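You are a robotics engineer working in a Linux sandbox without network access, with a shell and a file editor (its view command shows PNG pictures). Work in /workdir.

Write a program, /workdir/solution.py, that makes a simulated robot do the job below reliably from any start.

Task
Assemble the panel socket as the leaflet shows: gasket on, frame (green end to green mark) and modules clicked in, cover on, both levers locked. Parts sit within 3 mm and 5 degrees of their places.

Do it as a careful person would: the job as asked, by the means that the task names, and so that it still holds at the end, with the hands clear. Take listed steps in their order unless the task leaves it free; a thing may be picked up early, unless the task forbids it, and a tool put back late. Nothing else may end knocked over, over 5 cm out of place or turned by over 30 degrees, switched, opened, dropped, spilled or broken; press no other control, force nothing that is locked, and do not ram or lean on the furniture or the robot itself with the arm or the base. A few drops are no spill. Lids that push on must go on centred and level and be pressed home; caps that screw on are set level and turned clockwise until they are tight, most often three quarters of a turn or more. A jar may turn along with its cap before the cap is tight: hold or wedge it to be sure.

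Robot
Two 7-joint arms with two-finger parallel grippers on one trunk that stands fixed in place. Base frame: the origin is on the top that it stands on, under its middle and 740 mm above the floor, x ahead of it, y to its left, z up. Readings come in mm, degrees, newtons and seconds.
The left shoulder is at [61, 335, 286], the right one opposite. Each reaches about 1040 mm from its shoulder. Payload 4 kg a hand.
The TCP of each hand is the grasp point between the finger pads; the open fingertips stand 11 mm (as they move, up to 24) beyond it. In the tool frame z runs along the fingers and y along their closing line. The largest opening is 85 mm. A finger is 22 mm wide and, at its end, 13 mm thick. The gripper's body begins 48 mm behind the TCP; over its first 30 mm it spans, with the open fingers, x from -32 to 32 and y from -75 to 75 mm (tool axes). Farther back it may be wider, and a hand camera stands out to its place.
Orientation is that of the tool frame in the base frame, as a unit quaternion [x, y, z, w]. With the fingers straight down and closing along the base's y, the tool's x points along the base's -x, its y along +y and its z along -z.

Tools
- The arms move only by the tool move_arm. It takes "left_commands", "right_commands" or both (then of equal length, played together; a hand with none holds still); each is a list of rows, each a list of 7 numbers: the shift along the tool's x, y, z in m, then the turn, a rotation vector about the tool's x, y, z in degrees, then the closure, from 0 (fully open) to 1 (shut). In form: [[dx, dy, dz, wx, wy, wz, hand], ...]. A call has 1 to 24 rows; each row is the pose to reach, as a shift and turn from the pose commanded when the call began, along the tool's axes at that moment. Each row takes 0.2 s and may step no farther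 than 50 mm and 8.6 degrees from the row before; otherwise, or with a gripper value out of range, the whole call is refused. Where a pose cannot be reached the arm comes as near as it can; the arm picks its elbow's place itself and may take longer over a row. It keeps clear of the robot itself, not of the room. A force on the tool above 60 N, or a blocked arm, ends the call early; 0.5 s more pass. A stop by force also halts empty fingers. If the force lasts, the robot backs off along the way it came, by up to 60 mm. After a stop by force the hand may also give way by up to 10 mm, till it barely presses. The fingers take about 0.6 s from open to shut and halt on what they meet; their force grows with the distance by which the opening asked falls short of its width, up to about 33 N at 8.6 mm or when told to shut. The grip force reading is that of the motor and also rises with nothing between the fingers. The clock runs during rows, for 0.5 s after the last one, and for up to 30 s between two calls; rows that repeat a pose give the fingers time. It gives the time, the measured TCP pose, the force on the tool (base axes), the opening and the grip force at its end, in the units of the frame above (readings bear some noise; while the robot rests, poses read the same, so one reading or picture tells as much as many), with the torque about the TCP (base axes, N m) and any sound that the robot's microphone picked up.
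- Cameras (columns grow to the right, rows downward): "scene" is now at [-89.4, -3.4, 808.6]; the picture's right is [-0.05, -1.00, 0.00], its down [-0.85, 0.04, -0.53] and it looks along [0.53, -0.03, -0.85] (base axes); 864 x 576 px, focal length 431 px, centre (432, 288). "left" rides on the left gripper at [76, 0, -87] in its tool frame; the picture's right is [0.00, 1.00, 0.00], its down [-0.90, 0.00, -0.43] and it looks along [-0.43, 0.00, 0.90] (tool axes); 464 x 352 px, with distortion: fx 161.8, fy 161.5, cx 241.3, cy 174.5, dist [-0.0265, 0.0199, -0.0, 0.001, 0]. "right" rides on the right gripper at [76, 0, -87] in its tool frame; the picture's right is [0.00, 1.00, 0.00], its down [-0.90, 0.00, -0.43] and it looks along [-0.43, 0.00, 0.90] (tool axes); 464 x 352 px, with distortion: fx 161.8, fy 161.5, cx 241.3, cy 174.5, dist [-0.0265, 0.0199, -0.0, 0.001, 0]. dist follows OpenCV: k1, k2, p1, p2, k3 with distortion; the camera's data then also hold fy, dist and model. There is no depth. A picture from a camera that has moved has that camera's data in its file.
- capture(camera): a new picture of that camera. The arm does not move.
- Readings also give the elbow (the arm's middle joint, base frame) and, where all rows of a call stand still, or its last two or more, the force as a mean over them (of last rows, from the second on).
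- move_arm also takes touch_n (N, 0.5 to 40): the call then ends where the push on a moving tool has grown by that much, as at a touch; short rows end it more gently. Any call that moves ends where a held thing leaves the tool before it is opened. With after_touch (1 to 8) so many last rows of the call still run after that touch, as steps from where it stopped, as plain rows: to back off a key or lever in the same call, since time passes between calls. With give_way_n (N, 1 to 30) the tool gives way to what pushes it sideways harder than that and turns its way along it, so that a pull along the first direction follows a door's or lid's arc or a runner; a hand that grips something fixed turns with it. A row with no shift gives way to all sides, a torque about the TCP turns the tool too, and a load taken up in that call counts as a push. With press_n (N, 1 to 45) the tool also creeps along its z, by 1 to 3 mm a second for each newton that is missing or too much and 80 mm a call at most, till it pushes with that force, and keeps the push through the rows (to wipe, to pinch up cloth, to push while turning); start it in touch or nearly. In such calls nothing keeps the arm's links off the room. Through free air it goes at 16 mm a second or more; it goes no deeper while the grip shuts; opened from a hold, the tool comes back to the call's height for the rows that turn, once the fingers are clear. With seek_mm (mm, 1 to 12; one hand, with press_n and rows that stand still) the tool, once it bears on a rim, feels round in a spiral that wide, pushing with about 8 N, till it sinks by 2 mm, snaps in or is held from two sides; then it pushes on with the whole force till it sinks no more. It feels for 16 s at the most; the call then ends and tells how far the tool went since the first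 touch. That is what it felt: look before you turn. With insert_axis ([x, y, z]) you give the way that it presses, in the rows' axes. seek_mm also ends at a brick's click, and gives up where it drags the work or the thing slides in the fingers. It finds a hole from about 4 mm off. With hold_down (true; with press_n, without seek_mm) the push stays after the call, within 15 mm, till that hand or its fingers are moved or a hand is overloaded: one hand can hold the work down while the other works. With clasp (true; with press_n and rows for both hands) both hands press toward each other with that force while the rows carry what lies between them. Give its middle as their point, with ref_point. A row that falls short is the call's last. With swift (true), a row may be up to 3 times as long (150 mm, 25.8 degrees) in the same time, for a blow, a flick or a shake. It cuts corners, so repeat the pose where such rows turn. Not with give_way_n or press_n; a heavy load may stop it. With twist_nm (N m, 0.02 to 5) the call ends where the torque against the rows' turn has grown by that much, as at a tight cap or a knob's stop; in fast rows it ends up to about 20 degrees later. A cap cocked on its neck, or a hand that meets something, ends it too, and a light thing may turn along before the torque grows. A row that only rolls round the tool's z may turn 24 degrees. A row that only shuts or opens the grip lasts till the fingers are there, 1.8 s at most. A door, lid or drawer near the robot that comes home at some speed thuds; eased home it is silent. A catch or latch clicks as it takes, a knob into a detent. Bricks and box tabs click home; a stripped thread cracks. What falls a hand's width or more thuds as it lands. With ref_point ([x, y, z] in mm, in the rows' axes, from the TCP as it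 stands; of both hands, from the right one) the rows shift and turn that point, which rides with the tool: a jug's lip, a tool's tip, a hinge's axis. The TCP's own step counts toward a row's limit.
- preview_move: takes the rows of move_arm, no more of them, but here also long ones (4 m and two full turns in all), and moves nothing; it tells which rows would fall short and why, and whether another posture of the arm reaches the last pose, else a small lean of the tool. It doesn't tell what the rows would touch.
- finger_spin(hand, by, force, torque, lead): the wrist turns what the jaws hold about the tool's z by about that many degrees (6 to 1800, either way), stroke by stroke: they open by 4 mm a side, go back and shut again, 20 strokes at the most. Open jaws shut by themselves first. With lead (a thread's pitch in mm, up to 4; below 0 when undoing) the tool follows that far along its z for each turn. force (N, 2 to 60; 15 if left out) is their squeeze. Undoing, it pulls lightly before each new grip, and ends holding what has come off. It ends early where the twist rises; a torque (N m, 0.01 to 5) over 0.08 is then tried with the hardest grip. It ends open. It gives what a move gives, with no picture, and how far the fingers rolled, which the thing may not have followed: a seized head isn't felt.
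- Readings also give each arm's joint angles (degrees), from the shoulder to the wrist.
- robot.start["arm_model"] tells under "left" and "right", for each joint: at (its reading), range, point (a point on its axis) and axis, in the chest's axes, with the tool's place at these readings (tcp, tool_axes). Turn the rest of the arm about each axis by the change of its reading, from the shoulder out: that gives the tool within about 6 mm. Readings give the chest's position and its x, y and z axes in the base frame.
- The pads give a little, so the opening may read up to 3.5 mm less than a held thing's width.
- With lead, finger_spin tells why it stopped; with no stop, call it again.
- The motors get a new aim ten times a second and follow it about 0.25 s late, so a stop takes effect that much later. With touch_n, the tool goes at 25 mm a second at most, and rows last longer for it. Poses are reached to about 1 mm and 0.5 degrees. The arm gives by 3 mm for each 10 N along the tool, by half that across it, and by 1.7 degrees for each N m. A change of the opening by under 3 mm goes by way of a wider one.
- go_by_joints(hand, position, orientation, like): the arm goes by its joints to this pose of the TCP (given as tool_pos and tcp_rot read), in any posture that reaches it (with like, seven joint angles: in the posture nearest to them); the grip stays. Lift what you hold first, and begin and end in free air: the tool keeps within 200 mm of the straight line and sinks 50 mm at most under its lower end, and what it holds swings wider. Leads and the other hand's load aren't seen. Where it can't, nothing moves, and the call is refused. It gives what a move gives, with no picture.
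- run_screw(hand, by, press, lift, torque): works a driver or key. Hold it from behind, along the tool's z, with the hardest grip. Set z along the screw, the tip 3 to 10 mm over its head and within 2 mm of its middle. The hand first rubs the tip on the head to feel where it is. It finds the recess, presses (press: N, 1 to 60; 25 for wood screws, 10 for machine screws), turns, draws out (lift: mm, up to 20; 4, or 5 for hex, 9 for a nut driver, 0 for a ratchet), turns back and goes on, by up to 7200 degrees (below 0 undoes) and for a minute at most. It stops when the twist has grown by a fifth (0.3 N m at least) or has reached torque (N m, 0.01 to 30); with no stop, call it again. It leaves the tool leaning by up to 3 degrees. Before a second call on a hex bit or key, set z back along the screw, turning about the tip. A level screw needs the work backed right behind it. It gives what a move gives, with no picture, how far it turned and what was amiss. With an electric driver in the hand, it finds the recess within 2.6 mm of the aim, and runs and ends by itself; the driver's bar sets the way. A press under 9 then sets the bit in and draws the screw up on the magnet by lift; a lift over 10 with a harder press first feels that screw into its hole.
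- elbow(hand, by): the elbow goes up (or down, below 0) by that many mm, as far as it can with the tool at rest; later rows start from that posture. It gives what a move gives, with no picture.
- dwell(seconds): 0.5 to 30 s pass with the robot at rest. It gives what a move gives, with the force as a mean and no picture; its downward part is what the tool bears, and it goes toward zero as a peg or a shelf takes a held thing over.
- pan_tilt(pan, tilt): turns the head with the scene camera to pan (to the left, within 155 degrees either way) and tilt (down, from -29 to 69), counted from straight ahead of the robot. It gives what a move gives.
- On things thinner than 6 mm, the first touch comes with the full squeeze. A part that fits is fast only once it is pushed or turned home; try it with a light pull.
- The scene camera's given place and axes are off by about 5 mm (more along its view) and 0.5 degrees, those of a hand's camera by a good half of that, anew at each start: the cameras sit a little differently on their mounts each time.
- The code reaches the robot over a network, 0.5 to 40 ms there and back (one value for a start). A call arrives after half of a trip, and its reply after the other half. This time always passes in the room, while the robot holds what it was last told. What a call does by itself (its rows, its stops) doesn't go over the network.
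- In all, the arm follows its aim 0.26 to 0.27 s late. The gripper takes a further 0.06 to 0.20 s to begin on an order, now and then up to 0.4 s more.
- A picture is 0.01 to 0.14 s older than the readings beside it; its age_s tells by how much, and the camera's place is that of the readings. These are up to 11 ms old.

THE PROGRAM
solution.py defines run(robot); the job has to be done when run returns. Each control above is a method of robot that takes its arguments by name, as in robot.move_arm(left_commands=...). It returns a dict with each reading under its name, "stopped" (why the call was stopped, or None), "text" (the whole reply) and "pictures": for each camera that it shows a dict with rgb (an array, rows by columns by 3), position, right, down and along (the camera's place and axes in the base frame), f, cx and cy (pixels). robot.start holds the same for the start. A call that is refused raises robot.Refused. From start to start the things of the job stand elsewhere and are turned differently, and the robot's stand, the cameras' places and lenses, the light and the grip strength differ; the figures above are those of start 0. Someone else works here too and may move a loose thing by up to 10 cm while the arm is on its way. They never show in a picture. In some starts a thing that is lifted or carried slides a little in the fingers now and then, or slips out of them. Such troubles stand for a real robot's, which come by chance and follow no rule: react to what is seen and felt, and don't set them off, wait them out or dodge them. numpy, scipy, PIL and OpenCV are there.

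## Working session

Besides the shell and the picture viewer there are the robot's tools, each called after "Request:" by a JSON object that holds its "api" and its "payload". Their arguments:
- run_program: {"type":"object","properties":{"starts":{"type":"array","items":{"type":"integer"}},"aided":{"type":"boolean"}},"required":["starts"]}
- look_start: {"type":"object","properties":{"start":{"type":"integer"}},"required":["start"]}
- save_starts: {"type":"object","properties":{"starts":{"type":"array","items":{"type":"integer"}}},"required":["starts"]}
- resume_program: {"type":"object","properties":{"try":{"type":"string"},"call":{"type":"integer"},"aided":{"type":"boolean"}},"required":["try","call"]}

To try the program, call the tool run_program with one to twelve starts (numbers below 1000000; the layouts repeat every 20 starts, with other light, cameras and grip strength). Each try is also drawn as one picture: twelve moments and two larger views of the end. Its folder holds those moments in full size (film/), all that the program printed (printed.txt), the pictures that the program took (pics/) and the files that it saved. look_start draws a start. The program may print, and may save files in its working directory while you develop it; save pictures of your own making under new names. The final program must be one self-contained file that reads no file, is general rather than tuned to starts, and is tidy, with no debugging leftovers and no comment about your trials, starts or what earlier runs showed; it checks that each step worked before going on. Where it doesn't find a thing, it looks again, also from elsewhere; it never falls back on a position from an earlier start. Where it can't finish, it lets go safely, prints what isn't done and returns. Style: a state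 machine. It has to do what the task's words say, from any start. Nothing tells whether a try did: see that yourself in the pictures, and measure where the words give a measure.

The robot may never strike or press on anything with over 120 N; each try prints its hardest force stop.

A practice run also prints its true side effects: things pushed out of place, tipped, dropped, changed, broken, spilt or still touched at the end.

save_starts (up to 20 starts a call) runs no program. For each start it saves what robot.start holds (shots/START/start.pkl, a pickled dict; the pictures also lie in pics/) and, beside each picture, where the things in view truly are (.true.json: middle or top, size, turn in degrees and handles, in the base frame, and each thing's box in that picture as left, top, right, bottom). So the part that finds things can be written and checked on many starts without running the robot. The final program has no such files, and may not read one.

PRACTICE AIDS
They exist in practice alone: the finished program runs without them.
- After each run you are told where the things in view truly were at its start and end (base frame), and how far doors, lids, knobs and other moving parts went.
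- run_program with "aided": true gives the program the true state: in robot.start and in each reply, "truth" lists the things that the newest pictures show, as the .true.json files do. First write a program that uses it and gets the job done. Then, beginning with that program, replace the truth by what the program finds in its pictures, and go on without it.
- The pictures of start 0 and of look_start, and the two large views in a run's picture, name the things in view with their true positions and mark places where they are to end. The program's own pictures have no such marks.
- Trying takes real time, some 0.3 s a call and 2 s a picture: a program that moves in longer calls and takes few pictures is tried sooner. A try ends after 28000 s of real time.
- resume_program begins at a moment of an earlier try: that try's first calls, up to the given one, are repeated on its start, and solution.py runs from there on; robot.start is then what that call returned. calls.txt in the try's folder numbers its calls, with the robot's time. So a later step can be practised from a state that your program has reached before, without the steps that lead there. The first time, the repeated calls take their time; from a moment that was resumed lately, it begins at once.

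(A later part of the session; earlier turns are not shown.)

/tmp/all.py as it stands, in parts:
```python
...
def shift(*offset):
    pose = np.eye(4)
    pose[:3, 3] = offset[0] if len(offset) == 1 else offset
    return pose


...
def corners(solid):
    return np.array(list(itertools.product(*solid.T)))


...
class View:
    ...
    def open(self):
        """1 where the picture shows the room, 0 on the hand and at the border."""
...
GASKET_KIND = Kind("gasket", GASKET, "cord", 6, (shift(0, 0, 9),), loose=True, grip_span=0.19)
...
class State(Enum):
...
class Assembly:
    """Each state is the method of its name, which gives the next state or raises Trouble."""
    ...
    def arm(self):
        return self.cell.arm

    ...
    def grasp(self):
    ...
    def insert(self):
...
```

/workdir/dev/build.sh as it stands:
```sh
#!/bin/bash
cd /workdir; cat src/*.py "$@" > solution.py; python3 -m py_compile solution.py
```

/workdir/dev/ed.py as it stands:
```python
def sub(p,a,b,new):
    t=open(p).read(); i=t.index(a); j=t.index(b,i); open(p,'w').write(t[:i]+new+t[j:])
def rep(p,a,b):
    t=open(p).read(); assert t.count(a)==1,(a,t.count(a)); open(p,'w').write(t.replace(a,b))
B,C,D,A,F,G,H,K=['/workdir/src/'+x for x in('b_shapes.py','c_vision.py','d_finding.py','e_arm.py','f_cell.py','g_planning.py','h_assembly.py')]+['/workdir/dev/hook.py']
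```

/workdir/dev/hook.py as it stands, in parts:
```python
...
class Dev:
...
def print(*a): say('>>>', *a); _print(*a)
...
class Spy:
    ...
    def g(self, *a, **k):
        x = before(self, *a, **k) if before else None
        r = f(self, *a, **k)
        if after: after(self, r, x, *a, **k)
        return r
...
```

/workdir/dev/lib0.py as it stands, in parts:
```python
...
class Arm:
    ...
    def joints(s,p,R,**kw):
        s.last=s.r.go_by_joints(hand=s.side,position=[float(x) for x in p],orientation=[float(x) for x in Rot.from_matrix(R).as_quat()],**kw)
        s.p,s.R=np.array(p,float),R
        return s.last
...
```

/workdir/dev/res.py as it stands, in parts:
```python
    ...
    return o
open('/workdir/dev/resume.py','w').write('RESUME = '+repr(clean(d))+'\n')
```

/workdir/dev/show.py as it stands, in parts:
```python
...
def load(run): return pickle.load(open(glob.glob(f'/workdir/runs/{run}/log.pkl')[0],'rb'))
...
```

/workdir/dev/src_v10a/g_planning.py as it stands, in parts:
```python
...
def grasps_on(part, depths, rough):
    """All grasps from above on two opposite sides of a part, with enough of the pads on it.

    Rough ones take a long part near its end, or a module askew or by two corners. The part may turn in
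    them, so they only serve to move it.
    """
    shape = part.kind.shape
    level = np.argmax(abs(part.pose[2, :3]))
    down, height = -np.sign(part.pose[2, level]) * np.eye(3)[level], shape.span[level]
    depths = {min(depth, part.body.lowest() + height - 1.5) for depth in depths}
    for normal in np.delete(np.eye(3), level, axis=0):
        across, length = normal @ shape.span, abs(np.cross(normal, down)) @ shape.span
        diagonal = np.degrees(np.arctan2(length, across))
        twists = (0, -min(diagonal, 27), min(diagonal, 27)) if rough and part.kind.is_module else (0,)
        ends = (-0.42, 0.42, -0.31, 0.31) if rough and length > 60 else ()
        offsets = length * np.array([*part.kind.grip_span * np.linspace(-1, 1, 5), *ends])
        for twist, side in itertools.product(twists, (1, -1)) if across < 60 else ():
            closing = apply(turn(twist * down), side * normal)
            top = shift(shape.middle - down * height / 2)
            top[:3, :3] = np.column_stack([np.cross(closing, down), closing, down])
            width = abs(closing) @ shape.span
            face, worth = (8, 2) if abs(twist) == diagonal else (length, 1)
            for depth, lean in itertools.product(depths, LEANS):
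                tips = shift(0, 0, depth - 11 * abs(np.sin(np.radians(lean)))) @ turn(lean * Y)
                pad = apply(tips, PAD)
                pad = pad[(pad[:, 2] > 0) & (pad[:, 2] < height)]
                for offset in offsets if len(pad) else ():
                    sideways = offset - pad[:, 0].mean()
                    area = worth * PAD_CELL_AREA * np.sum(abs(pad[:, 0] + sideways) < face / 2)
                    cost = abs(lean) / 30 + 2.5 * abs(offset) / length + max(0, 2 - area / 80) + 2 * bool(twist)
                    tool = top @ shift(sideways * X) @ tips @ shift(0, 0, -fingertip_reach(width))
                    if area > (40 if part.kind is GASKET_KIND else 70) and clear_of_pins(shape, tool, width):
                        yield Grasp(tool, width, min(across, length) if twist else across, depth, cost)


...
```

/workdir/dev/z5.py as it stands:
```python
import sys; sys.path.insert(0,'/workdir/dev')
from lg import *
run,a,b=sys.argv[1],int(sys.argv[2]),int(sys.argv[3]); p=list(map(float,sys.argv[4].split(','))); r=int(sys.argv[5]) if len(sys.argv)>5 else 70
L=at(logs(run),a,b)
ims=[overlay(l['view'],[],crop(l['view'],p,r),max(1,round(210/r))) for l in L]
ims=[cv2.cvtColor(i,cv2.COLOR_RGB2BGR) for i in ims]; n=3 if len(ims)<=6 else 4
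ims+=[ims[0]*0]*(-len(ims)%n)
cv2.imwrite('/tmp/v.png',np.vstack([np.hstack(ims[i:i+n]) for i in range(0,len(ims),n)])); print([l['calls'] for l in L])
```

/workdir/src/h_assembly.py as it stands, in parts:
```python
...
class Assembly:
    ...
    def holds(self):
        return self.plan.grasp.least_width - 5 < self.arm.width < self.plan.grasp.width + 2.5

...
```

```bash
cd /workdir; cat dev/res.py; cat > /tmp/e.py <<'EOF'
import sys; sys.path.insert(0,'/workdir/dev')
from ed import *
rep(G,'''    Rough ones take a long part near its end, or a module askew or by two corners. The part may turn in
    them, so they only serve to move it.
''','''    Rough ones take a long part near its end, the gasket by one wall, or a module askew or by two corners.
    They only serve to move the part.
''')
rep(G,'''    for normal in np.delete(np.eye(3), level, axis=0):
        across, length = normal @ shape.span, abs(np.cross(normal, down)) @ shape.span
''','''    blocks = [(shape.middle, shape.span)]
    if rough and part.kind is GASKET_KIND and level == 2:
        blocks += [(wall.mean(axis=0), np.ptp(wall, axis=0)) for wall in shape.solids]
    for (middle, span), normal in itertools.product(blocks, np.delete(np.eye(3), level, axis=0)):
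        across, length = normal @ span, abs(np.cross(normal, down)) @ span
''')
rep(G,'''if rough and length > 60 else ()''','''if rough and length > 60 and span is shape.span else ()''')
rep(G,'''            top = shift(shape.middle - down * height / 2)
''','''            top = shift(middle - down * height / 2)
''')
rep(G,'''            width = abs(closing) @ shape.span
            face, worth''','''            width = abs(closing) @ span
            roughness = 2 * bool(twist) + np.linalg.norm(middle - shape.middle) / 15
            face, worth''')
rep(G,''' + 2 * bool(twist)
                    tool''',''' + roughness
                    tool''')
rep(H,'''return self.plan.grasp.least_width - 5 < self.arm.width''','''return max(self.plan.grasp.least_width - 5, 1) < self.arm.width''')
EOF
python3 /tmp/e.py; awk 'length>120' src/*.py; bash dev/build.sh; cd dev; export OMP_NUM_THREADS=1; python3 y2.py 035_start77 345; python3 y2.py 035_start77 201
```

```text
import sys,pickle,glob
S=pickle.load(open(glob.glob(f'/workdir/runs/{sys.argv[1]}*/snaps.pkl')[0],'rb'))
d=[x for x in S if x['calls']==int(sys.argv[2])][0]
import numpy as np
def clean(o):
    if isinstance(o,dict): return {k:clean(v) for k,v in o.items()}
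    if isinstance(o,(list,tuple)): return [clean(v) for v in o]
    if isinstance(o,np.generic): return o.item()
    return o
open('/workdir/dev/resume.py','w').write('RESUME = '+repr(clean(d))+'\n')
gasket [409.6 143.6   2.7] r[ 4.9  3.5 54.1] [409.9 143.5   5.2]
58
[(np.float64(4.505330377588666), array([424. ,  70.2,  -0. ])), (np.float64(4.980482204648644), array([353.5,  34.6,  -0. ])), (np.float64(5.143404516219275), array([ 602.5, -317.9,    0. ])), (np.float64(5.1742568108424445), array([ 637.1, -141. ,    0. ]))]
('gap board', 6) 24
('ok', 6) 30
('pick', 6) 4
16 1.7499616146087646
right 8.0 [424.   70.2  -0. ] r[0. 0. 0.]
right 8.0 [424.   70.2  -0. ] r[ 0.  0. 90.]
right 8.0 [424.   70.2  -0. ] r[0. 0. 0.]
right 8.0 [424.   70.2  -0. ] r[  0.   0. 135.]
right 8.0 [424.   70.2  -0. ] r[0. 0. 0.]Traceback (most recent call last):
  File "/workdir/dev/y2.py", line 5, in <module>
    c=cell_from(l,int(run.split('start')[1])); c.leaflet=c.things[1]; part=c.things[l['snap']['part']]
                                                                           ~~~~~~~~^^^^^^^^^^^^^^^^^^^
TypeError: list indices must be integers or slices, not NoneType
```

```bash
cd /workdir; python3 dev/res.py 035_start77 163 && bash dev/build.sh dev/hook.py dev/resume.py
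```

```text
(no output)
```

Request:
{"api": "resume_program", "payload": {"try": "035_start77", "call": 163, "aided": true}}

```text
start 77: the program ran to its end; ended at 872 s after 413 calls; force stops 0; side effects: none; picture: runs/036_start77/film.png
truly, at the start (base frame, mm): gasket middle [357.0, 193.0, 17.0], turned 137.0 degrees; socket cover middle [382.0, -37.0, 21.0], turned -110.0 degrees; module frame middle [266.0, 173.0, 23.0], turned 150.0 degrees; orange power module middle [545.0, -386.0, 17.0], turned -66.0 degrees; white signal module middle [658.0, -28.0, 17.0], turned 30.0 degrees; blue air module middle [733.0, -324.0, 17.0], turned 53.0 degrees; white signal module middle [598.0, 21.0, 17.0], turned -24.0 degrees; purple data module middle [534.0, -292.0, 17.0], turned 117.0 degrees; yellow brake module middle [438.0, -148.0, 17.0], turned -176.0 degrees; left locking lever middle [582.0, -87.0, 52.0], turned to 45.0 degrees (shut 0.0, open 45.0); leaflet middle [222.0, -239.0, 133.0], turned 134.0 degrees; right locking lever middle [478.0, 16.0, 52.0], turned to 45.0 degrees (shut 0.0, open 45.0); ribbed parts board middle [299.0, 131.0, 7.0], turned 137.0 degrees; module stand middle [675.0, -223.0, 6.0], turned 135.0 degrees
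truly, at the end (base frame, mm): gasket middle [531.0, -35.0, 65.0], turned -45.0 degrees; socket cover middle [530.0, -35.0, 88.0], turned 135.0 degrees; module frame middle [529.0, -34.0, 75.0], turned 135.0 degrees; white signal module middle [549.0, -54.0, 84.0], turned -45.0 degrees; white signal module middle [524.0, -29.0, 84.0], turned -45.0 degrees; yellow brake module middle [499.0, -4.0, 84.0], turned -45.0 degrees
truly, parts that move: left locking lever turns from 0 (shut) to 45 (open) degrees: 45 at the start, -0 to 45 on the way, -0 at the end; right locking lever turns from 0 (shut) to 45 (open) degrees: 45 at the start, -0 to 45 on the way, -0 at the end
The socket is assembled.
troubles 0 moves 0 cpu97 316 MB
```

```bash
cd /workdir; head -32 runs/036_start77/dev.txt | cut -c1-200; grep -v "fit calib\|elbow" runs/035_start78/dev.txt | cut -c1-200 | sed -n 28,85p
```

```text
[163 0s] CHOOSE gasket cpu1
[194 329s]     found 0.68 t180 err[-0.1 -0.1 -0.5] tilt0 | 0.14 t90 err[ 19.3 -13.9  23. ] tilt0 | 0.14 t4 err[  77.8 -137.1   70.6] tilt0
[207 375s]     elbow right 50 [-58.  50.  42.] [-0.2  0.4  0.1] [ 29.  45. -28.  89.  25.  53.  55.] 
[210 377s]     found 0.89 t180 err[-0.2  0.6 -0.5] tilt0
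[210 377s]    search -> ORIENT 
[210 377s]   look gasket 0.89 [161. -42.   2.] tilt0 err[-0.2  0.6 -0.5] tilt0 3
[212 383s]   plan right INSERT cost1.4 g1.2 p0.0 w52.0 open68.0 d3.5 lean0 slide[0. 0. 0.]
[214 384s]     fit grasp 0.86 [-0.1  0.1 -0. ] r[-0. -0. -0.]
[221 393s]     in hand [-0.1  0.   0.5] r[ 0.  -0.2 -0.1] w52.1 sup0.94/0.94 err[-0.4 -0.6 -0.7] tilt0
[225 399s]     in hand [ 0.  -0.   0.3] r[ 0.   0.4 -0. ] w52.1 sup0.83/0.83 err[-0.   0.4 -0.7] tilt0
[230 406s]     down to 2.1 [-0.4 -0.5 -0.6] [ 0.7 -0.1]
[241 416s]     fit check 0.92 [ 0.6 -0.1 -1.4] r[ 0.8  0.5 -0.1]
[241 416s]    check -> CHOOSE err[ 0.6 -0.4 -0.5] tilt0
[241 416s] CHOOSE frame cpu64
[251 426s]   look frame 0.69 [333.  37.  21.] tilt12 err[ 1.6 -0.3 -2. ] tilt12 2
[254 437s]   plan right INSERT cost0.1 g0.0 p0.0 w36.6 open52.6 d12.0 lean12 slide[0. 0. 0.]
[256 438s]     fit grasp 0.84 [0.  0.1 0. ] r[ 0.  -0.  -0.2]
[262 447s]     in hand [ 0.1 -0.1 -0. ] r[-0.1 -0.4  0.1] w36.3 sup0.82/0.82 err[ 1.1 -0.2 -1. ] tilt12
[266 451s]     in hand [ 0.1 -0.  -0.1] r[-0.   0.2  0.1] w36.3 sup0.79/0.79 err[ 1.2 -0.7 -1.6] tilt1
[272 460s]     down to -0.0 [-1.6  1.5  1.2] [-0.3 -0.1]
[278 466s]     press 19.9 [0.2 0.1 0.3]
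[279 467s]     press 20.0 [ 0.  -0.5  0.3]
[280 469s]     press 4.5 [-0.1 -0.4 -0.2]
[281 471s]     move_arm snap 
[281 471s]     press -0.4 [-2.8 -0.6 10.1]
[282 472s]   pressed CHECK True
[292 481s]     fit check 0.73 [-0.6 -0.3  0.5] r[0.5 0.7 0.1]
[292 481s]    check -> CHOOSE err[ 1.6 -1.4  0. ] tilt0
[292 481s] CHOOSE orange module cpu73
[302 491s]   look orange module 0.81 [-257.  239.   17.] tilt0 err[ 0.4 -0.  -0. ] tilt0 2
[305 496s]   plan right INSERT cost0.0 g0.0 p0.0 w30.0 open46.0 d15.0 lean0 slide[0. 0. 0.]
[307 497s]     fit grasp 0.82 [-0.4 -0.2 -0. ] r[ 0. -0.  1.]
[230 410s]   plan right INSERT cost0.3 g0.0 p0.0 w36.6 open52.6 d8.0 lean14 slide[0. 0. 0.]
[232 411s]     fit grasp 0.80 [ 0.1 -0.2 -0.1] r[-0.  -0.2  0.8]
[239 420s]     in hand [ 0.2  0.2 -0.2] r[ 0.1  0.3 -0.1] w36.4 sup0.79/0.79 err[ 0.7  1.  -1.1] tilt15
[241 422s]     move_arm thud 
[241 422s] DROP frame 2 20 [247. 136. 101.]
[243 424s] >>> insert: dropped
[244 425s] >>> recover: the frame has been dropped
[250 439s]    recover -> CHOOSE 
[250 439s] CHOOSE frame cpu131
[272 470s]     found 0.67 t157 err[ 1.   1.2 -1.2] tilt155 | 0.54 t90 err[159.4 -67.   83.9] tilt155 | 0.29 t81 err[136.3 -14.5  74.8] tilt155
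[284 514s]     found 0.57 t158 err[ 1.2  0.8 -1.3] tilt155
[284 514s]    search -> ORIENT 
[284 514s]     holes [-0.3  0.2  0.9] 0.018
[284 514s]     holes [-0.3  0.2  0.9] 0.018
[284 514s]     holes [ 0.3 -0.2 -0.9] None
[284 514s]   look frame 0.57 [216. 135.  21.] tilt158 err[ 1.2  0.9 -1.3] tilt155 3
[289 533s]   plan right SET_DOWN cost15.4 g1.5 p0.0 w36.6 open52.6 d10.0 lean37 slide[0. 0. 0.]
[291 534s]     fit grasp 0.83 [ 1.4  0.2 -0.1] r[-0.   0.1  0.1]
[298 543s]     in hand [-1.4  0.4  0.1] r[-0.1 -0.5 -0.1] w36.6 sup0.72/0.72 err[ 0.7  0.1 -0.9] tilt156
[306 556s]     in hand [-0.3 -0.1  0.3] r[-0.1 -0.1  0.1] w36.6 sup0.75/0.82 err[0.4 1.  0.3] tilt90
[308 560s]     move_arm  the force on the tool changed by as much as was asked; the c
[310 562s]    set_down -> LOOK 
[319 571s]     holes [0. 1. 0.] None
[323 581s]     holes [0. 1. 0.] 0.761
[323 581s]     holes [-0. -1. -0.] None
[327 585s]     holes [-0. -1. -0.] 0.017
[340 607s]   look frame 0.59 [-302.  175.   54.] tilt90 err[-0.2 -0.4 -1.7] tilt90 5
[350 634s]   plan right SET_DOWN cost5.6 g1.5 p0.0 w36.6 open52.6 d15.0 lean30 slide[0. 0. 0.]
[352 635s]     fit grasp 0.69 [-0.   0.4 -3.7] r[ 1.5 -0.   0. ]
[357 643s]     in hand [-0.5 -0.  -0.3] r[-0.2  0.9  0. ] w36.8 sup0.79/0.79 err[-0.7 -3.2 -0.6] tilt90
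[362 651s]     move_arm thud 
[364 653s]     move_arm  the held thing left the tool; the commanded pose is now the 
[364 653s] >>> set_down: the right arm was stopped on its way
[365 654s] >>> recover: the frame has been dropped
[374 667s]    recover -> CHOOSE 
[374 667s] CHOOSE frame cpu226
[394 694s]     found 0.82 t0 err[-0.5 -2.3 -0.1] tilt0 | 0.17 t86 err[ 17.3  65.3 -34.1] tilt0 | 0.10 t0 err[74.9 60.7  6. ] tilt0
[406 737s]     found 0.01 t69 err[-24.4  82.7  51.9] tilt0
[418 751s]     found 0.04 t83 err[-52.4 137.8  64.1] tilt0
[430 764s]     found 0.12 t3 err[ 35.6 124.7  11.1] tilt0
[430 764s] >>> search: the frame isn't found
[436 784s]    recover -> CHOOSE 
[436 784s] CHOOSE frame cpu299
[461 813s]     found 0.74 t0 err[ 0.2 -1.  -0. ] tilt0 | 0.34 t10 err[ 88.1 193.8  26.9] tilt0 | 0.24 t95 err[-45.2 388.7 123.8] tilt0
[474 859s]     found 0.76 t0 err[ 0.3 -1.5 -0. ] tilt0
[474 859s]    search -> ORIENT 
[474 859s]   look frame 0.76 [-300.  182.   11.] tilt0 err[ 0.3 -1.5 -0. ] tilt0 3
[476 867s]   plan right INSERT cost0.1 g0.0 p0.0 w36.6 open52.6 d8.0 lean0 slide[0. 0. 0.]
[478 868s]     fit grasp 0.81 [0.6 0.4 0. ] r[ 0.   0.  -0.1]
[485 877s]     in hand [0.5 0.  0.3] r[-0.  -0.2 -0. ] w36.3 sup0.75/0.75 err[-0.5 -0.6 -0.3] tilt0
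[490 884s]     in hand [2.  0.2 0.2] r[ 0.   1.8 -0.1] w36.3 sup0.71/0.71 err[-0.4  1.6  2.2] tilt0
[496 892s]     move_arm  the force on the tool changed by as much as was asked; the c
[496 892s]     down to 6.9 [-0.3  0.4  0.6] [-0.3 -0.2]
[497 897s]     move_arm snap it sank and bears again, or is held from two sides; the comm
[497 897s]     seek to 1.7 [-0.4 -0.7  6.6] [3.2 0.1]
[502 904s]     press 5.3 [0.1 0.1 0.1]
[503 906s]     press -0.4 [-2.5 -2.4 10.6]
[504 906s]   pressed CHECK True
```

```bash
cd /workdir/dev; export OMP_NUM_THREADS=1; cat lg.py; cat bench.py; python3 - <<'EOF'
import pickle
L=pickle.load(open('/workdir/runs/035_start78/log.pkl','rb'))
for x in L:
    if 360<x['calls']<480: print(x['calls'],x['tag'],x['tool'][:3,3].round(),[(t['centre'],t.get('tilt')) for t in x['truth'] if 'frame' in t['name']])
EOF
```

```text
import sys; sys.path.insert(0,'/workdir/dev')
from t3 import *
KINDS=[s.SOCKET_KIND,s.LEAFLET_KIND,s.BOARD_KIND,s.STAND_KIND,s.FRAME_KIND,s.COVER_KIND,s.GASKET_KIND,*s.MODULE_KINDS]
def logs(run):
    L=load(run); last={l['side']:l['mount'] for l in L}
    for l in L: l['view']=mkview(l,last[l['side']] if l['tag'] in('calibrate','locate') else None)
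    lf=[l['truth'] for l in L if any(t['name']=='leaflet' for t in l['truth'])][0]
    for l in L:
        T=l['snap']['things']
        if len(T)>1:
            if run.startswith('021'): T[1]=(1,leaflet(lf).tolist(),.5,False)
            if l['side'] and hasattr(s,'LEAFLET_SHEET'): l['view'].ignore(s.apply(np.array(T[1][1]),s.LEAFLET_SHEET))
    return L
def things(l): return [s.Thing(KINDS[k],np.array(p),r,f) for k,p,r,f in l['snap']['things']]
def held(l):
    h=l['snap']['held']; return h and s.Thing(KINDS[h[0]],l['tool']@np.array(h[1]))
def at(L,a,b=None): return [l for l in L if a<=l['calls']<=(b or a)]
def crop(v,p,r):
    c=v.project(np.array(p,float)).astype(int); H,W=v.rgb.shape[:2]; c=np.clip(c,r,[W-r,H-r]); return (c[0]-r,c[1]-r,c[0]+r,c[1]+r)
def fmt(T): return f"{T[:3,3].round(1)} r{s.rotvec_between(np.eye(4),T).round(1)}"
import types
def cell_from(l,st):
    start=pickle.load(open(f'/workdir/shots/{st%20}/start.pkl','rb')); c=s.Cell(types.SimpleNamespace(start=start)); d=l['snap']
    c.things=things(l); c.floor=d['floor']; c.arm=c.arms[d['arm']]
    for a,(aim,mount,op) in zip(c.arms,d['arms']): a.aim,a.mount,a.opening,a.width=np.array(aim),np.array(mount),op,op; a.pose=a.aim
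    return c
_cf=cell_from
def cell_from(l,st):
    c=_cf(l,st)
    if len(c.things)>1:
        c.leaflet=c.things[1]
        for a in c.arms: a.ridge=s.apply(c.leaflet.pose,s.LEAFLET_RIDGE)
    return c
"""bench.py MODE [filter] : MODE = survey | look | search"""
from lg import *
import glob, itertools, os
from multiprocessing import Pool
NAME={'gasket':'gasket','cover':'cover','frame':'frame'}
def truths(ls,kind):
    w=kind.name.split()[0]; out=[]
    for l in ls:
        for t in l['truth']:
            if w in t['name'] and (w!='socket') and not any(np.linalg.norm(np.subtract(t['centre'],u['centre']))<3 for u in out): out.append(t)
    return out
def judge(th,T):
    if not T: return 99,'n/a'
    t=min(T,key=lambda t:np.linalg.norm(th.middle-t['centre'])); d=th.middle-t['centre']
    ax=lambda a:min(a%90,90-a%90)
    return np.linalg.norm(d),f"{th.rating:.2f} d{np.linalg.norm(d):.1f} t{s.tilt_of(th.pose):.0f}/{t.get('tilt')}"
def groups(L,tag):
    out=[]
    for k,g in itertools.groupby(L,key=lambda l:(l['tag'],l['snap']['floor'],l['snap']['part'],l['snap']['left'],len(l['snap']['things']))):
        if k[0]==tag: out.append(list(g))
    return out
def survey(run):
    L=logs(run); G=groups(L,'survey')[0]; V=[l['view'] for l in G]; T=things(G[0]); out=[]; t0=time.time()
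    for kind in (s.BOARD_KIND,s.STAND_KIND,s.FRAME_KIND,s.COVER_KIND,s.GASKET_KIND,*s.MODULE_KINDS):
        n=2 if kind.colour=='white' else 1
        F=s.find(kind,V,[s.ROBOT]+[t.body for t in T],s.apply(T[0].pose,60*s.Y),480,4*n); TT=truths(G,kind)
        for f in F[:n]:
            d,txt=judge(f,TT); bad=d>5 or f.rating<.3
            if bad or f.rating<.45: out.append(('!!' if bad else '')+kind.name[:3]+' '+txt)
        if len(F)<n: out.append('!!'+kind.name[:3]+' none')
        if len(F)>n and F[n].rating>.2: out.append(kind.name[:3]+' rival '+judge(F[n],TT)[1])
        T+=[f for f in F[:n] if f.rating>(.3 if kind.loose else .15)]
    return [f'{run} {time.time()-t0:.0f}s '+' | '.join(out)]
def look(run):
    L=logs(run); out=[]; ds=[]; seen=[]; t0=time.time()
    for G in groups(L,'look'):
        G=G[:2]; T=things(G[0]); i=G[0]['snap']['part']
        if i is None or len(G)<2 or os.environ.get('KIND','') not in T[i].kind.name: continue
        p=T[i]; TT=truths(G,p.kind)
        if any(k is p.kind and np.linalg.norm(m-p.middle)<2 for k,m in seen): continue
        seen.append((p.kind,p.middle))
        F=s.find(p.kind,[l['view'] for l in G],[s.ROBOT]+[t.body for t in T if t is not p],p.middle,float(os.environ.get('RAD',120)),int(os.environ.get('CNT',4)),[p.pose])
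        d,txt=judge(F[0],TT) if F else (99,'none'); ds.append(d)
        if d>3 or F[0].rating<.5: out.append(f"{run} {G[0]['calls']} {p.kind.name} {txt}")
    return out+[f'{run} n{len(ds)} med{np.median(ds):.2f} {time.time()-t0:.0f}s']
def lost_kind(G):
    T=things(G[0]); order=[s.GASKET_KIND,s.FRAME_KIND]+[{k.colour[0]:k for k in s.MODULE_KINDS}[x] for x in 'owbwpy']+[s.COVER_KIND]
    return order[9-G[0]['snap']['left']]
def search(run):
    L=logs(run); out=[]
    for G in groups(L,'search'):
        if G[0]['snap']['floor']<100 or os.environ.get('CALLS') and str(G[0]['calls']) not in os.environ['CALLS'].split(','): continue
        G=G[:6]; kind=lost_kind(G); T=things(G[0]); V=[l['view'] for l in G]; O=[s.ROBOT]+[t.body for t in T]
        if os.environ.get('KIND','') not in kind.name: continue
        TT=[t for t in truths(G,kind) if not any(x.kind is kind and np.linalg.norm(x.middle-t['centre'])<8 for x in T)]
        if not TT: continue
        wide=np.ptp([l['tool'][:2,3] for l in G],axis=0).max()>400
        mid,rad=(s.apply(T[0].pose,60*s.Y),480) if wide else (np.array(TT[-1]['centre'])+[40,-30,0],170)
        t0=time.time(); g=s.tumbled_guesses(kind,V,O,mid,rad,10); t1=time.time(); F=s.find(kind,V,O,mid,rad,8,g)
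        J=[judge(f,TT) for f in F[:3]]; ok='  ' if J and J[0][0]<4 else ' ?' if any(j[0]<8 for j in J) else '!!'
        out.append(f"{ok} {run[4:]} {G[0]['calls']} {'W' if wide else ' '} {kind.name[:6]} z{TT[-1]['centre'][2]:.0f} {t1-t0:.0f}+{time.time()-t1:.0f}s "+' | '.join(j[1] for j in J[:2]))
    return out
if __name__=='__main__':
    runs=[f.split('/')[-2] for f in sorted(glob.glob('/workdir/runs/0[2-9]*/log.pkl'))]
    import re
    runs=[r for r in runs if re.search(sys.argv[2],r)]
    def go(r):
        try: return globals()[sys.argv[1]](r+'/../'+r if 0 else r)
        except Exception as e:
            import traceback; return [r+' '+traceback.format_exc()[-300:]]
    with Pool(2,maxtasksperchild=1) as p:
        for o in p.imap(go,runs):
            for x in o: print(x,flush=True)
378 search [ 589. -401.  203.] [([496.0, -247.0, 11.0], 0)]
382 search [ 465. -187.  204.] [([496.0, -247.0, 11.0], 0)]
386 search [ 372. -276.  204.] [([496.0, -247.0, 11.0], 0)]
390 search [ 373. -276.  204.] [([496.0, -247.0, 11.0], 0)]
394 search [ 464. -435.  204.] [([496.0, -247.0, 11.0], 0)]
398 search [ 425. -225.   95.] [([544.0, -303.0, 11.0], 0)]
402 search [ 482. -322.   95.] [([544.0, -303.0, 11.0], 0)]
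406 search [ 423. -236.   95.] [([544.0, -303.0, 11.0], 0)]
410 search [ 440. -170.   60.] [([544.0, -303.0, 11.0], 0)]
414 search [ 571. -136.   61.] [([544.0, -303.0, 11.0], 0)]
418 search [ 441. -195.   62.] [([544.0, -303.0, 11.0], 0)]
422 search [ 498. -199.  101.] [([544.0, -303.0, 11.0], 0)]
426 search [ 597. -256.  100.] [([544.0, -303.0, 11.0], 0)]
430 search [ 502. -212.  100.] [([544.0, -303.0, 11.0], 0)]
440 search [ 468. -252.  204.] [([544.0, -303.0, 11.0], 0)]
444 search [ 611. -112.  205.] [([544.0, -303.0, 11.0], 0)]
448 search [270. -55. 205.] [([544.0, -303.0, 11.0], 0)]
452 search [409.  86. 205.] [([544.0, -303.0, 11.0], 0)]
456 search [ 70. 142. 205.] [([544.0, -303.0, 11.0], 0)]
461 search [213. 284. 205.] [([544.0, -303.0, 11.0], 0)]
466 search [ 474. -330.   95.] [([544.0, -303.0, 11.0], 0)]
470 search [ 531. -232.   96.] [([544.0, -303.0, 11.0], 0)]
474 search [ 470. -317.   94.] [([544.0, -303.0, 11.0], 0)]
478 grasp [ 543. -304.   72.] [([544.0, -303.0, 11.0], 0)]
```

```bash
cd /workdir; cat > dev/wall.py <<'EOF'

# ---- test of the wall grasp
Dev.walls = 0
_fp, _go, _done = fitting_plans, grasps_on, Assembly.done
def fitting_plans(part, step, cell):
    Dev.walls += 1
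    return [] if Dev.walls <= 3 else _fp(part, step, cell)
def grasps_on(part, depths, rough):
    G = list(_go(part, depths, rough))
    return [g for g in G if g.width < 6 and (abs(g.tool[0, 3]) > 50) == (Dev.walls == 3)] if rough and part.kind is GASKET_KIND else G
def done(self, seat):
    _done(self, seat); return State.FINISH
Assembly.done = done
EOF
bash dev/build.sh dev/hook.py dev/wall.py
```

```text
(no output)
```

Request:
{"api": "run_program", "payload": {"starts": [77,81], "aided": true}}

```text
start 77: the program ran to its end; ended at 437 s after 284 calls; force stops 0; side effects: none; picture: runs/037_start77/film.png
truly, at the start (base frame, mm): gasket middle [357.0, 193.0, 17.0], turned 137.0 degrees; socket cover middle [382.0, -37.0, 21.0], turned -110.0 degrees; module frame middle [266.0, 173.0, 23.0], turned 150.0 degrees; orange power module middle [545.0, -386.0, 17.0], turned -66.0 degrees; white signal module middle [658.0, -28.0, 17.0], turned 30.0 degrees; blue air module middle [733.0, -324.0, 17.0], turned 53.0 degrees; white signal module middle [598.0, 21.0, 17.0], turned -24.0 degrees; purple data module middle [534.0, -292.0, 17.0], turned 117.0 degrees; yellow brake module middle [438.0, -148.0, 17.0], turned -176.0 degrees; left locking lever middle [582.0, -87.0, 52.0], turned to 45.0 degrees (shut 0.0, open 45.0); leaflet middle [222.0, -239.0, 133.0], turned 134.0 degrees; right locking lever middle [478.0, 16.0, 52.0], turned to 45.0 degrees (shut 0.0, open 45.0); ribbed parts board middle [299.0, 131.0, 7.0], turned 137.0 degrees; module stand middle [675.0, -223.0, 6.0], turned 135.0 degrees
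truly, at the end (base frame, mm): gasket middle [530.0, -36.0, 65.0], turned -45.0 degrees; socket cover middle [382.0, -37.0, 21.0], turned -110.0 degrees; module frame middle [266.0, 173.0, 23.0], turned 150.0 degrees; orange power module middle [545.0, -386.0, 17.0], turned -66.0 degrees; white signal module middle [658.0, -28.0, 17.0], turned 30.0 degrees; blue air module middle [733.0, -324.0, 17.0], turned 53.0 degrees; white signal module middle [598.0, 21.0, 17.0], turned -24.0 degrees; purple data module middle [538.0, -301.0, 17.0], turned 154.0 degrees; yellow brake module middle [438.0, -148.0, 17.0], turned -176.0 degrees
truly, parts that move: left locking lever turns from 0 (shut) to 45 (open) degrees: 45 at the start, 45 to 45 on the way, 45 at the end; right locking lever turns from 0 (shut) to 45 (open) degrees: 45 at the start, 45 to 45 on the way, 45 at the end
grasp: the fingers didn't close on the gasket
grasp: the fingers didn't close on the gasket
Not done: frame, orange module, white module, blue module, white module, purple module, yellow module, cover, lever at the green end, lever at the plain end
troubles 2 moves 0 cpu102 416 MB

start 81: the program ran to its end; ended at 448 s after 252 calls; force stops 0; side effects: none; picture: runs/037_start81/film.png
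truly, at the start (base frame, mm): gasket middle [711.0, 214.0, 17.0], turned 45.0 degrees; socket cover middle [590.0, 334.0, 35.0], turned 45.0 degrees; module frame middle [651.0, 275.0, 25.0], turned 45.0 degrees; orange power module middle [279.0, 73.0, 17.0], turned -141.0 degrees; white signal module middle [524.0, 143.0, 17.0], turned -31.0 degrees; blue air module middle [222.0, -27.0, 17.0], turned 8.0 degrees; white signal module middle [405.0, 162.0, 17.0], turned 147.0 degrees; purple data module middle [179.0, 30.0, 17.0], turned 155.0 degrees; yellow brake module middle [694.0, 89.0, 17.0], turned -8.0 degrees; leaflet middle [335.0, 354.0, 133.0], turned 51.0 degrees; left locking lever middle [478.0, -17.0, 52.0], turned to 45.0 degrees (shut 0.0, open 45.0); module stand middle [343.0, -110.0, 6.0], turned 45.0 degrees; right locking lever middle [582.0, 87.0, 52.0], turned to 45.0 degrees (shut 0.0, open 45.0); ribbed parts board middle [650.0, 274.0, 7.0], turned 45.0 degrees
truly, at the end (base frame, mm): 
truly, parts that move: left locking lever turns from 0 (shut) to 45 (open) degrees: 45 at the start, 45 to 45 on the way, 45 at the end; right locking lever turns from 0 (shut) to 45 (open) degrees: 45 at the start, 45 to 45 on the way, 45 at the end
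set_down: the left arm was stopped on its way
recover: the gasket has been dropped
Not done: frame, orange module, white module, blue module, white module, purple module, yellow module, cover, lever at the green end, lever at the plain end
troubles 1 moves 0 cpu137 399 MB
```

```bash
cd /workdir; for s in 77 81; do grep -v "fit calib\|elbow" runs/037_start$s/dev.txt | cut -c1-330 | sed -n 4,70p; echo; done
```

```text
[100 151s] survey soc0.36[0 0] lea0.54[ 78 413] boa0.70[282  46] sta0.85[-236   30] fra0.71[333  38] cov0.56[104 106] gas0.81[284 -39] ora0.81[-259  237] yel0.77[-15 145] blu0.62[-348   61] pur0.53[-184  179] whi0.83[ -8 -87] whi0.75[-85 -95]
[100 151s] CHOOSE gasket cpu74
[109 188s]   look gasket 0.89 [284. -39.  17.] tilt0 err[-0.3  0.3 -0.5] tilt0 2
[111 197s]   plan right SET_DOWN cost7.3 g2.8 p0.0 w3.6000000000000014 open19.6 d3.0 lean0 slide[0. 0. 0.]
[113 198s]     fit grasp 0.94 [-0.2 -0.3 -0. ] r[-0.  0.  0.]
[119 206s]     in hand [-0.1  0.1  0.2] r[-0.1 -0.7 -0.2] w3.9 sup0.90/0.90 err[ 0.   0.1 -0.1] tilt0
[123 213s]     in hand [-0.   0.   0.1] r[-0.  -0.4 -0.1] w3.9 sup0.95/0.95 err[-0.7  0.1  0.1] tilt1
[125 217s]     move_arm  the force on the tool changed by as much as was asked; the c
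[127 220s]    set_down -> LOOK 
[136 227s]   look gasket 0.91 [-100.  126.    2.] tilt0 err[-0.1 -0.2 -0.5] tilt0 2
[139 233s]   plan right SET_DOWN cost7.5 g2.8 p0.0 w3.6000000000000014 open19.6 d3.5 lean0 slide[0. 0. 0.]
[141 234s]     fit grasp 0.89 [ 0.3 -0.1 -0. ] r[0.  0.  0.1]
[147 242s]     in hand [ 0.1 -0.  -0. ] r[-0.1 -0.  -0.1] w3.8 sup0.95/0.95 err[ 0.1 -0.5 -1. ] tilt1
[152 247s]     in hand [-0.  0. -0.] r[-0.1  0.  -0. ] w3.8 sup0.95/0.95 err[-0.5  0.1 -1.3] tilt0
[154 252s]     move_arm  the force on the tool changed by as much as was asked; the c
[156 254s]    set_down -> LOOK 
[164 261s]   look gasket 0.90 [-99. 125.   2.] tilt0 err[-0.7  0.2 -0.5] tilt0 2
[167 269s]   plan right SET_DOWN cost10.7 g5.2 p0.0 w3.6000000000000014 open19.6 d3.4 lean0 slide[0. 0. 0.]
[169 270s]     fit grasp 0.87 [ 0.1 -0.3 -0. ] r[ 0.  0. -0.]
[175 278s]     in hand [-0.3  0.  -0.2] r[-0.3  0.1 -0. ] w3.5 sup0.75/0.75 err[-0.2  0.  -0.4] tilt0
[179 281s]     in hand [-0.1 -0.1 -0.1] r[-0.  -0.6 -0. ] w3.5 sup0.74/0.74 err[ 0.5 -0.9 -0.3] tilt0
[181 286s]     move_arm  the force on the tool changed by as much as was asked; the c
[183 288s]    set_down -> LOOK 
[192 299s]   look gasket 0.89 [-99. 200.   2.] tilt0 err[ 0.2 -0.4 -0.5] tilt0 2
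[194 304s]   plan right INSERT cost1.4 g1.2 p0.0 w52.0 open68.0 d3.0 lean0 slide[0. 0. 0.]
[196 305s]     fit grasp 0.87 [ 0.1 -0.1 -0. ] r[ 0.   0.  -0.1]
[199 310s] >>> grasp: the fingers didn't close on the gasket
[205 322s]    recover -> CHOOSE 
[205 322s] CHOOSE gasket cpu91
[225 348s]   look gasket 0.75 [-120.  212.    2.] tilt0 err[-0.1  0.4 -0.5] tilt0 2
[228 355s]   plan right INSERT cost1.4 g1.2 p0.0 w52.0 open68.0 d3.0 lean0 slide[0. 0. 0.]
[230 356s]     fit grasp 0.88 [-0.4 -0.2 -0. ] r[-0.  0.  0.]
[234 362s] >>> grasp: the fingers didn't close on the gasket
[241 374s]    recover -> CHOOSE 
[241 374s] CHOOSE gasket cpu98
[252 392s]   look gasket 0.69 [-123.  214.    2.] tilt0 err[-0.3 -0.4 -0.5] tilt0 2
[254 397s]   plan right INSERT cost2.2 g1.4 p0.5 w52.0 open68.0 d3.0 lean0 slide[0. 8. 0.]
[256 398s]     fit grasp 0.87 [-0.   0.1 -0. ] r[-0.   0.   0.2]
[261 406s]     in hand [-0.  -0.1  0.4] r[0.  0.1 0.7] w52.3 sup0.93/0.93 err[ 0.1  0.  -0.9] tilt0
[266 412s]     in hand [-0.1 -0.   0.2] r[0. 0. 0.] w52.3 sup0.85/0.85 err[-0.1  0.5 -0.4] tilt0
[269 416s]     down to 3.3 [-0.1 -0.   0. ] [0.4 0.1]
[279 426s]     fit check 0.79 [ 0.7 -0.2 -1.4] r[-0.2  1.2  0.2]
[279 426s]    check -> FINISH err[ 0.4  0.7 -0.5] tilt0
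[284 437s] >>> Not done: frame, orange module, white module, blue module, white module, purple module, yellow module, cover, lever at the green end, lever at the plain end
[284 437s] >>> troubles 2 moves 0 cpu102 416 MB

[102 193s] survey soc0.52[0 0] lea0.48[ 82 415] boa0.34[253  77] sta0.67[-236   30] fra0.60[253  83] cov0.67[252 168] gas0.54[253  -2] ora0.74[-152  204] yel0.65[153 -79] blu0.52[-263  174] pur0.50[-252  243] whi0.73[72 80] whi0.69[  0 178]
[102 193s] CHOOSE gasket cpu74
[110 215s]   look gasket 0.83 [254.  -1.  16.] tilt0 err[-0.3  0.4 -0.5] tilt0 2
[112 228s]   plan left SET_DOWN cost6.9 g2.8 p0.0 w3.6000000000000014 open19.6 d3.0 lean0 slide[0. 0. 0.]
[114 229s]     fit grasp 0.85 [-0.8 -0.3 -0. ] r[0.  0.  0.1]
[119 236s]     in hand [-0.4 -0.1  0.1] r[ 0.  -1.2  0.1] w3.8 sup0.88/0.88 err[-0.3 -1.2 -0.9] tilt0
[123 240s]     in hand [-0.1  0.   0.1] r[ 0.  -0.3  0.1] w3.8 sup0.90/0.90 err[-1.2 -0.2 -0.8] tilt1
[125 245s]     move_arm  the force on the tool changed by as much as was asked; the c
[127 247s]    set_down -> LOOK 
[135 254s]   look gasket 0.84 [100. 175.   3.] tilt0 err[-0.6 -0.2 -0.5] tilt0 2
[137 259s]   plan left SET_DOWN cost7.0 g2.8 p0.0 w3.6000000000000014 open19.6 d3.0 lean0 slide[0. 0. 0.]
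[139 260s]     fit grasp 0.86 [ 0.3 -0.1 -0. ] r[-0.   0.  -0.1]
[145 268s]     in hand [-0.1  0.1  0.1] r[-0.  -0.8  0. ] w3.9 sup0.89/0.89 err[-0.1  0.5 -0.6] tilt0
[149 271s]     in hand [-0.   0.   0.1] r[ 0.  -0.1 -0. ] w3.9 sup0.91/0.91 err[-0.6  0.3 -0.9] tilt1
[151 276s]     move_arm  the force on the tool changed by as much as was asked; the c
[153 278s]    set_down -> LOOK 
[161 285s]   look gasket 0.83 [100. 176.   3.] tilt0 err[-0.6 -0.3 -0.5] tilt0 2
[163 293s]   plan left SET_DOWN cost9.9 g5.2 p0.0 w3.6000000000000014 open19.6 d3.0 lean0 slide[0. 0. 0.]
[165 294s]     fit grasp 0.77 [ 0.2  0.3 -0. ] r[-0.  0. -0.]
[170 301s]     in hand [-0.4  0.   0.2] r[-0.3  0.3 -0. ] w3.6 sup0.77/0.83 err[-0.3  0.9 -0.3] tilt0
[172 304s]     move_arm  the held thing left the tool; the commanded pose is now the 
[172 304s] >>> set_down: the left arm was stopped on its way
[173 305s] >>> recover: the gasket has been dropped
[179 316s]    recover -> CHOOSE 
[179 316s] CHOOSE gasket cpu93
[203 355s]     found 0.69 t171 err[-0.3 -0.2 -1.4] tilt171 | 0.05 t73 err[  58.  -114.9   47.1] tilt171 | 0.04 t80 err[ 71.1   4.6 129.9] tilt171
[215 398s]     found 0.71 t171 err[-0.7 -0.2 -0.6] tilt171
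[215 398s]    search -> ORIENT 
[215 398s]   look gasket 0.71 [-51.  96.   9.] tilt9 err[-0.7 -0.2 -0.6] tilt171 3
[217 405s]   plan right INSERT cost1.9 g1.2 p0.5 w52.0 open68.0 d2.7 lean9 slide[0. 0. 0.]
[219 406s]     fit grasp 0.91 [0.1 0.3 0. ] r[-0.   0.  -0.1]
[225 415s]     in hand [ 0.1 -0.9 -0. ] r[0.3 0.6 0.1] w52.1 sup0.86/0.86 err[-0.3  0.8 -1.1] tilt173
[229 419s]     in hand [-0.1 -0.  -0.1] r[0.2 0.2 0. ] w52.1 sup0.89/0.89 err[-0.7  0.1 -1.2] tilt178
[237 429s]     down to 3.0 [-1.   0.8 -0.3] [-0.5  0.3]
[248 439s]     fit check 0.84 [-0.1  0.3 -0.1] r[-0.1 -0.4 -0.3]
[248 439s]    check -> FINISH 
[252 448s] >>> Not done: frame, orange module, white module, blue module, white module, purple module, yellow module, cover, lever at the green end, lever at the plain end
[252 448s] >>> troubles 1 moves 0 cpu137 399 MB
```

```bash
cd /workdir/dev; python3 - <<'EOF'
import pickle, numpy as np
from scipy.spatial.transform import Rotation as R
def show(run,a,b,side):
    J=pickle.load(open(f'/workdir/runs/{run}/joints.pkl','rb'))
    for c,k,l,r in J:
        x=l if side=='left' else r
        if a<=c<=b: print(run,c,k,x[0],R.from_quat(x[1]).as_matrix()[2].round(4))
    print()
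show('037_start77',194,201,'right'); show('037_start77',229,235,'right'); show('037_start77',255,260,'right'); show('036_start77',213,220,'right')
EOF
grep -h -B3 "didn't close on the gasket" ../runs/03*/dev.txt | cut -c1-170; python3 z5.py 037_start77 192 256 460,-248,3 70
```

```text
037_start77 194 move_arm [459.9, -246.5, 51.7] [ 0.     0.002 -1.   ]
037_start77 195 dwell [459.8, -246.5, 51.6] [ 0.002  0.002 -1.   ]
037_start77 197 move_arm [459.8, -247.3, 22.0] [ 0.002  0.002 -1.   ]
037_start77 198 move_arm [459.8, -246.1, 23.4] [ 0.002  0.002 -1.   ]
037_start77 199 move_arm [460.4, -247.0, 24.2] [ 0.002 -0.004 -1.   ]
037_start77 200 dwell [460.4, -247.0, 24.2] [ 0.002 -0.004 -1.   ]
037_start77 201 move_arm [459.9, -246.9, 24.4] [ 0.002 -0.002 -1.   ]

037_start77 229 dwell [466.9, -271.3, 51.2] [-0.    -0.004 -1.   ]
037_start77 231 move_arm [465.8, -272.4, 22.8] [-0.    -0.004 -1.   ]
037_start77 232 move_arm [466.9, -270.7, 22.8] [-0.    -0.004 -1.   ]
037_start77 233 move_arm [465.8, -271.0, 22.9] [-0.    -0.004 -1.   ]
037_start77 234 move_arm [465.8, -271.6, 24.0] [ 0.002  0.004 -1.   ]
037_start77 235 dwell [465.8, -271.6, 24.0] [ 0.002  0.004 -1.   ]

037_start77 255 dwell [478.7, -275.0, 50.4] [ 0.006   0.0039 -1.    ]
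037_start77 257 move_arm [478.3, -274.3, 22.0] [ 0.006   0.0039 -1.    ]
037_start77 258 move_arm [478.5, -275.1, 21.9] [ 0.002  0.002 -1.   ]
037_start77 259 move_arm [478.7, -266.1, 75.0] [ 0.002  0.002 -1.   ]
037_start77 260 dwell [478.7, -266.3, 75.1] [ 0.002  0.002 -1.   ]

036_start77 213 dwell [444.6, 109.5, 51.0] [ 2.7e-03 -8.0e-04 -1.0e+00]
036_start77 215 move_arm [444.4, 108.6, 22.7] [ 2.7e-03 -8.0e-04 -1.0e+00]
036_start77 216 move_arm [445.6, 108.9, 22.0] [ 2.7e-03 -8.0e-04 -1.0e+00]
036_start77 217 move_arm [445.9, 107.8, 22.1] [ 2.7e-03 -8.0e-04 -1.0e+00]
036_start77 218 move_arm [446.3, 107.7, 22.0] [-9.0e-04  1.8e-03 -1.0e+00]
036_start77 219 move_arm [445.8, 106.7, 73.9] [-9.0e-04  1.8e-03 -1.0e+00]
036_start77 220 dwell [445.7, 106.7, 73.4] [-9.0e-04  1.8e-03 -1.0e+00]

[190 337s]   look gasket 0.85 [159. -42.   2.] tilt0 err[ 0.3 -0.2 -0.6] tilt0 3
[192 342s]   plan right INSERT cost1.6 g1.4 p0.0 w52.0 open68.0 d3.4 lean0 slide[0. 0. 0.]
[194 343s]     fit grasp 0.83 [-0.   0.2 -0. ] r[ 0. -0.  0.]
[197 347s] >>> grasp: the fingers didn't close on the gasket
--
[214 376s]   look gasket 0.88 [149. -46.   2.] tilt0 err[ 0.4  0.1 -0.5] tilt0 2
[217 382s]   plan right INSERT cost1.9 g1.6 p0.0 w52.0 open68.0 d3.0 lean0 slide[0. 0. 0.]
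[219 383s]     fit grasp 0.87 [ 0.3 -0.1 -0. ] r[ 0. -0.  0.]
[222 388s] >>> grasp: the fingers didn't close on the gasket
--
[192 299s]   look gasket 0.89 [-99. 200.   2.] tilt0 err[ 0.2 -0.4 -0.5] tilt0 2
[194 304s]   plan right INSERT cost1.4 g1.2 p0.0 w52.0 open68.0 d3.0 lean0 slide[0. 0. 0.]
[196 305s]     fit grasp 0.87 [ 0.1 -0.1 -0. ] r[ 0.   0.  -0.1]
[199 310s] >>> grasp: the fingers didn't close on the gasket
--
[225 348s]   look gasket 0.75 [-120.  212.    2.] tilt0 err[-0.1  0.4 -0.5] tilt0 2
[228 355s]   plan right INSERT cost1.4 g1.2 p0.0 w52.0 open68.0 d3.0 lean0 slide[0. 0. 0.]
[230 356s]     fit grasp 0.88 [-0.4 -0.2 -0. ] r[-0.  0.  0.]
[234 362s] >>> grasp: the fingers didn't close on the gasket
[192, 196, 210, 216, 221, 225, 230, 246, 252, 256]
```

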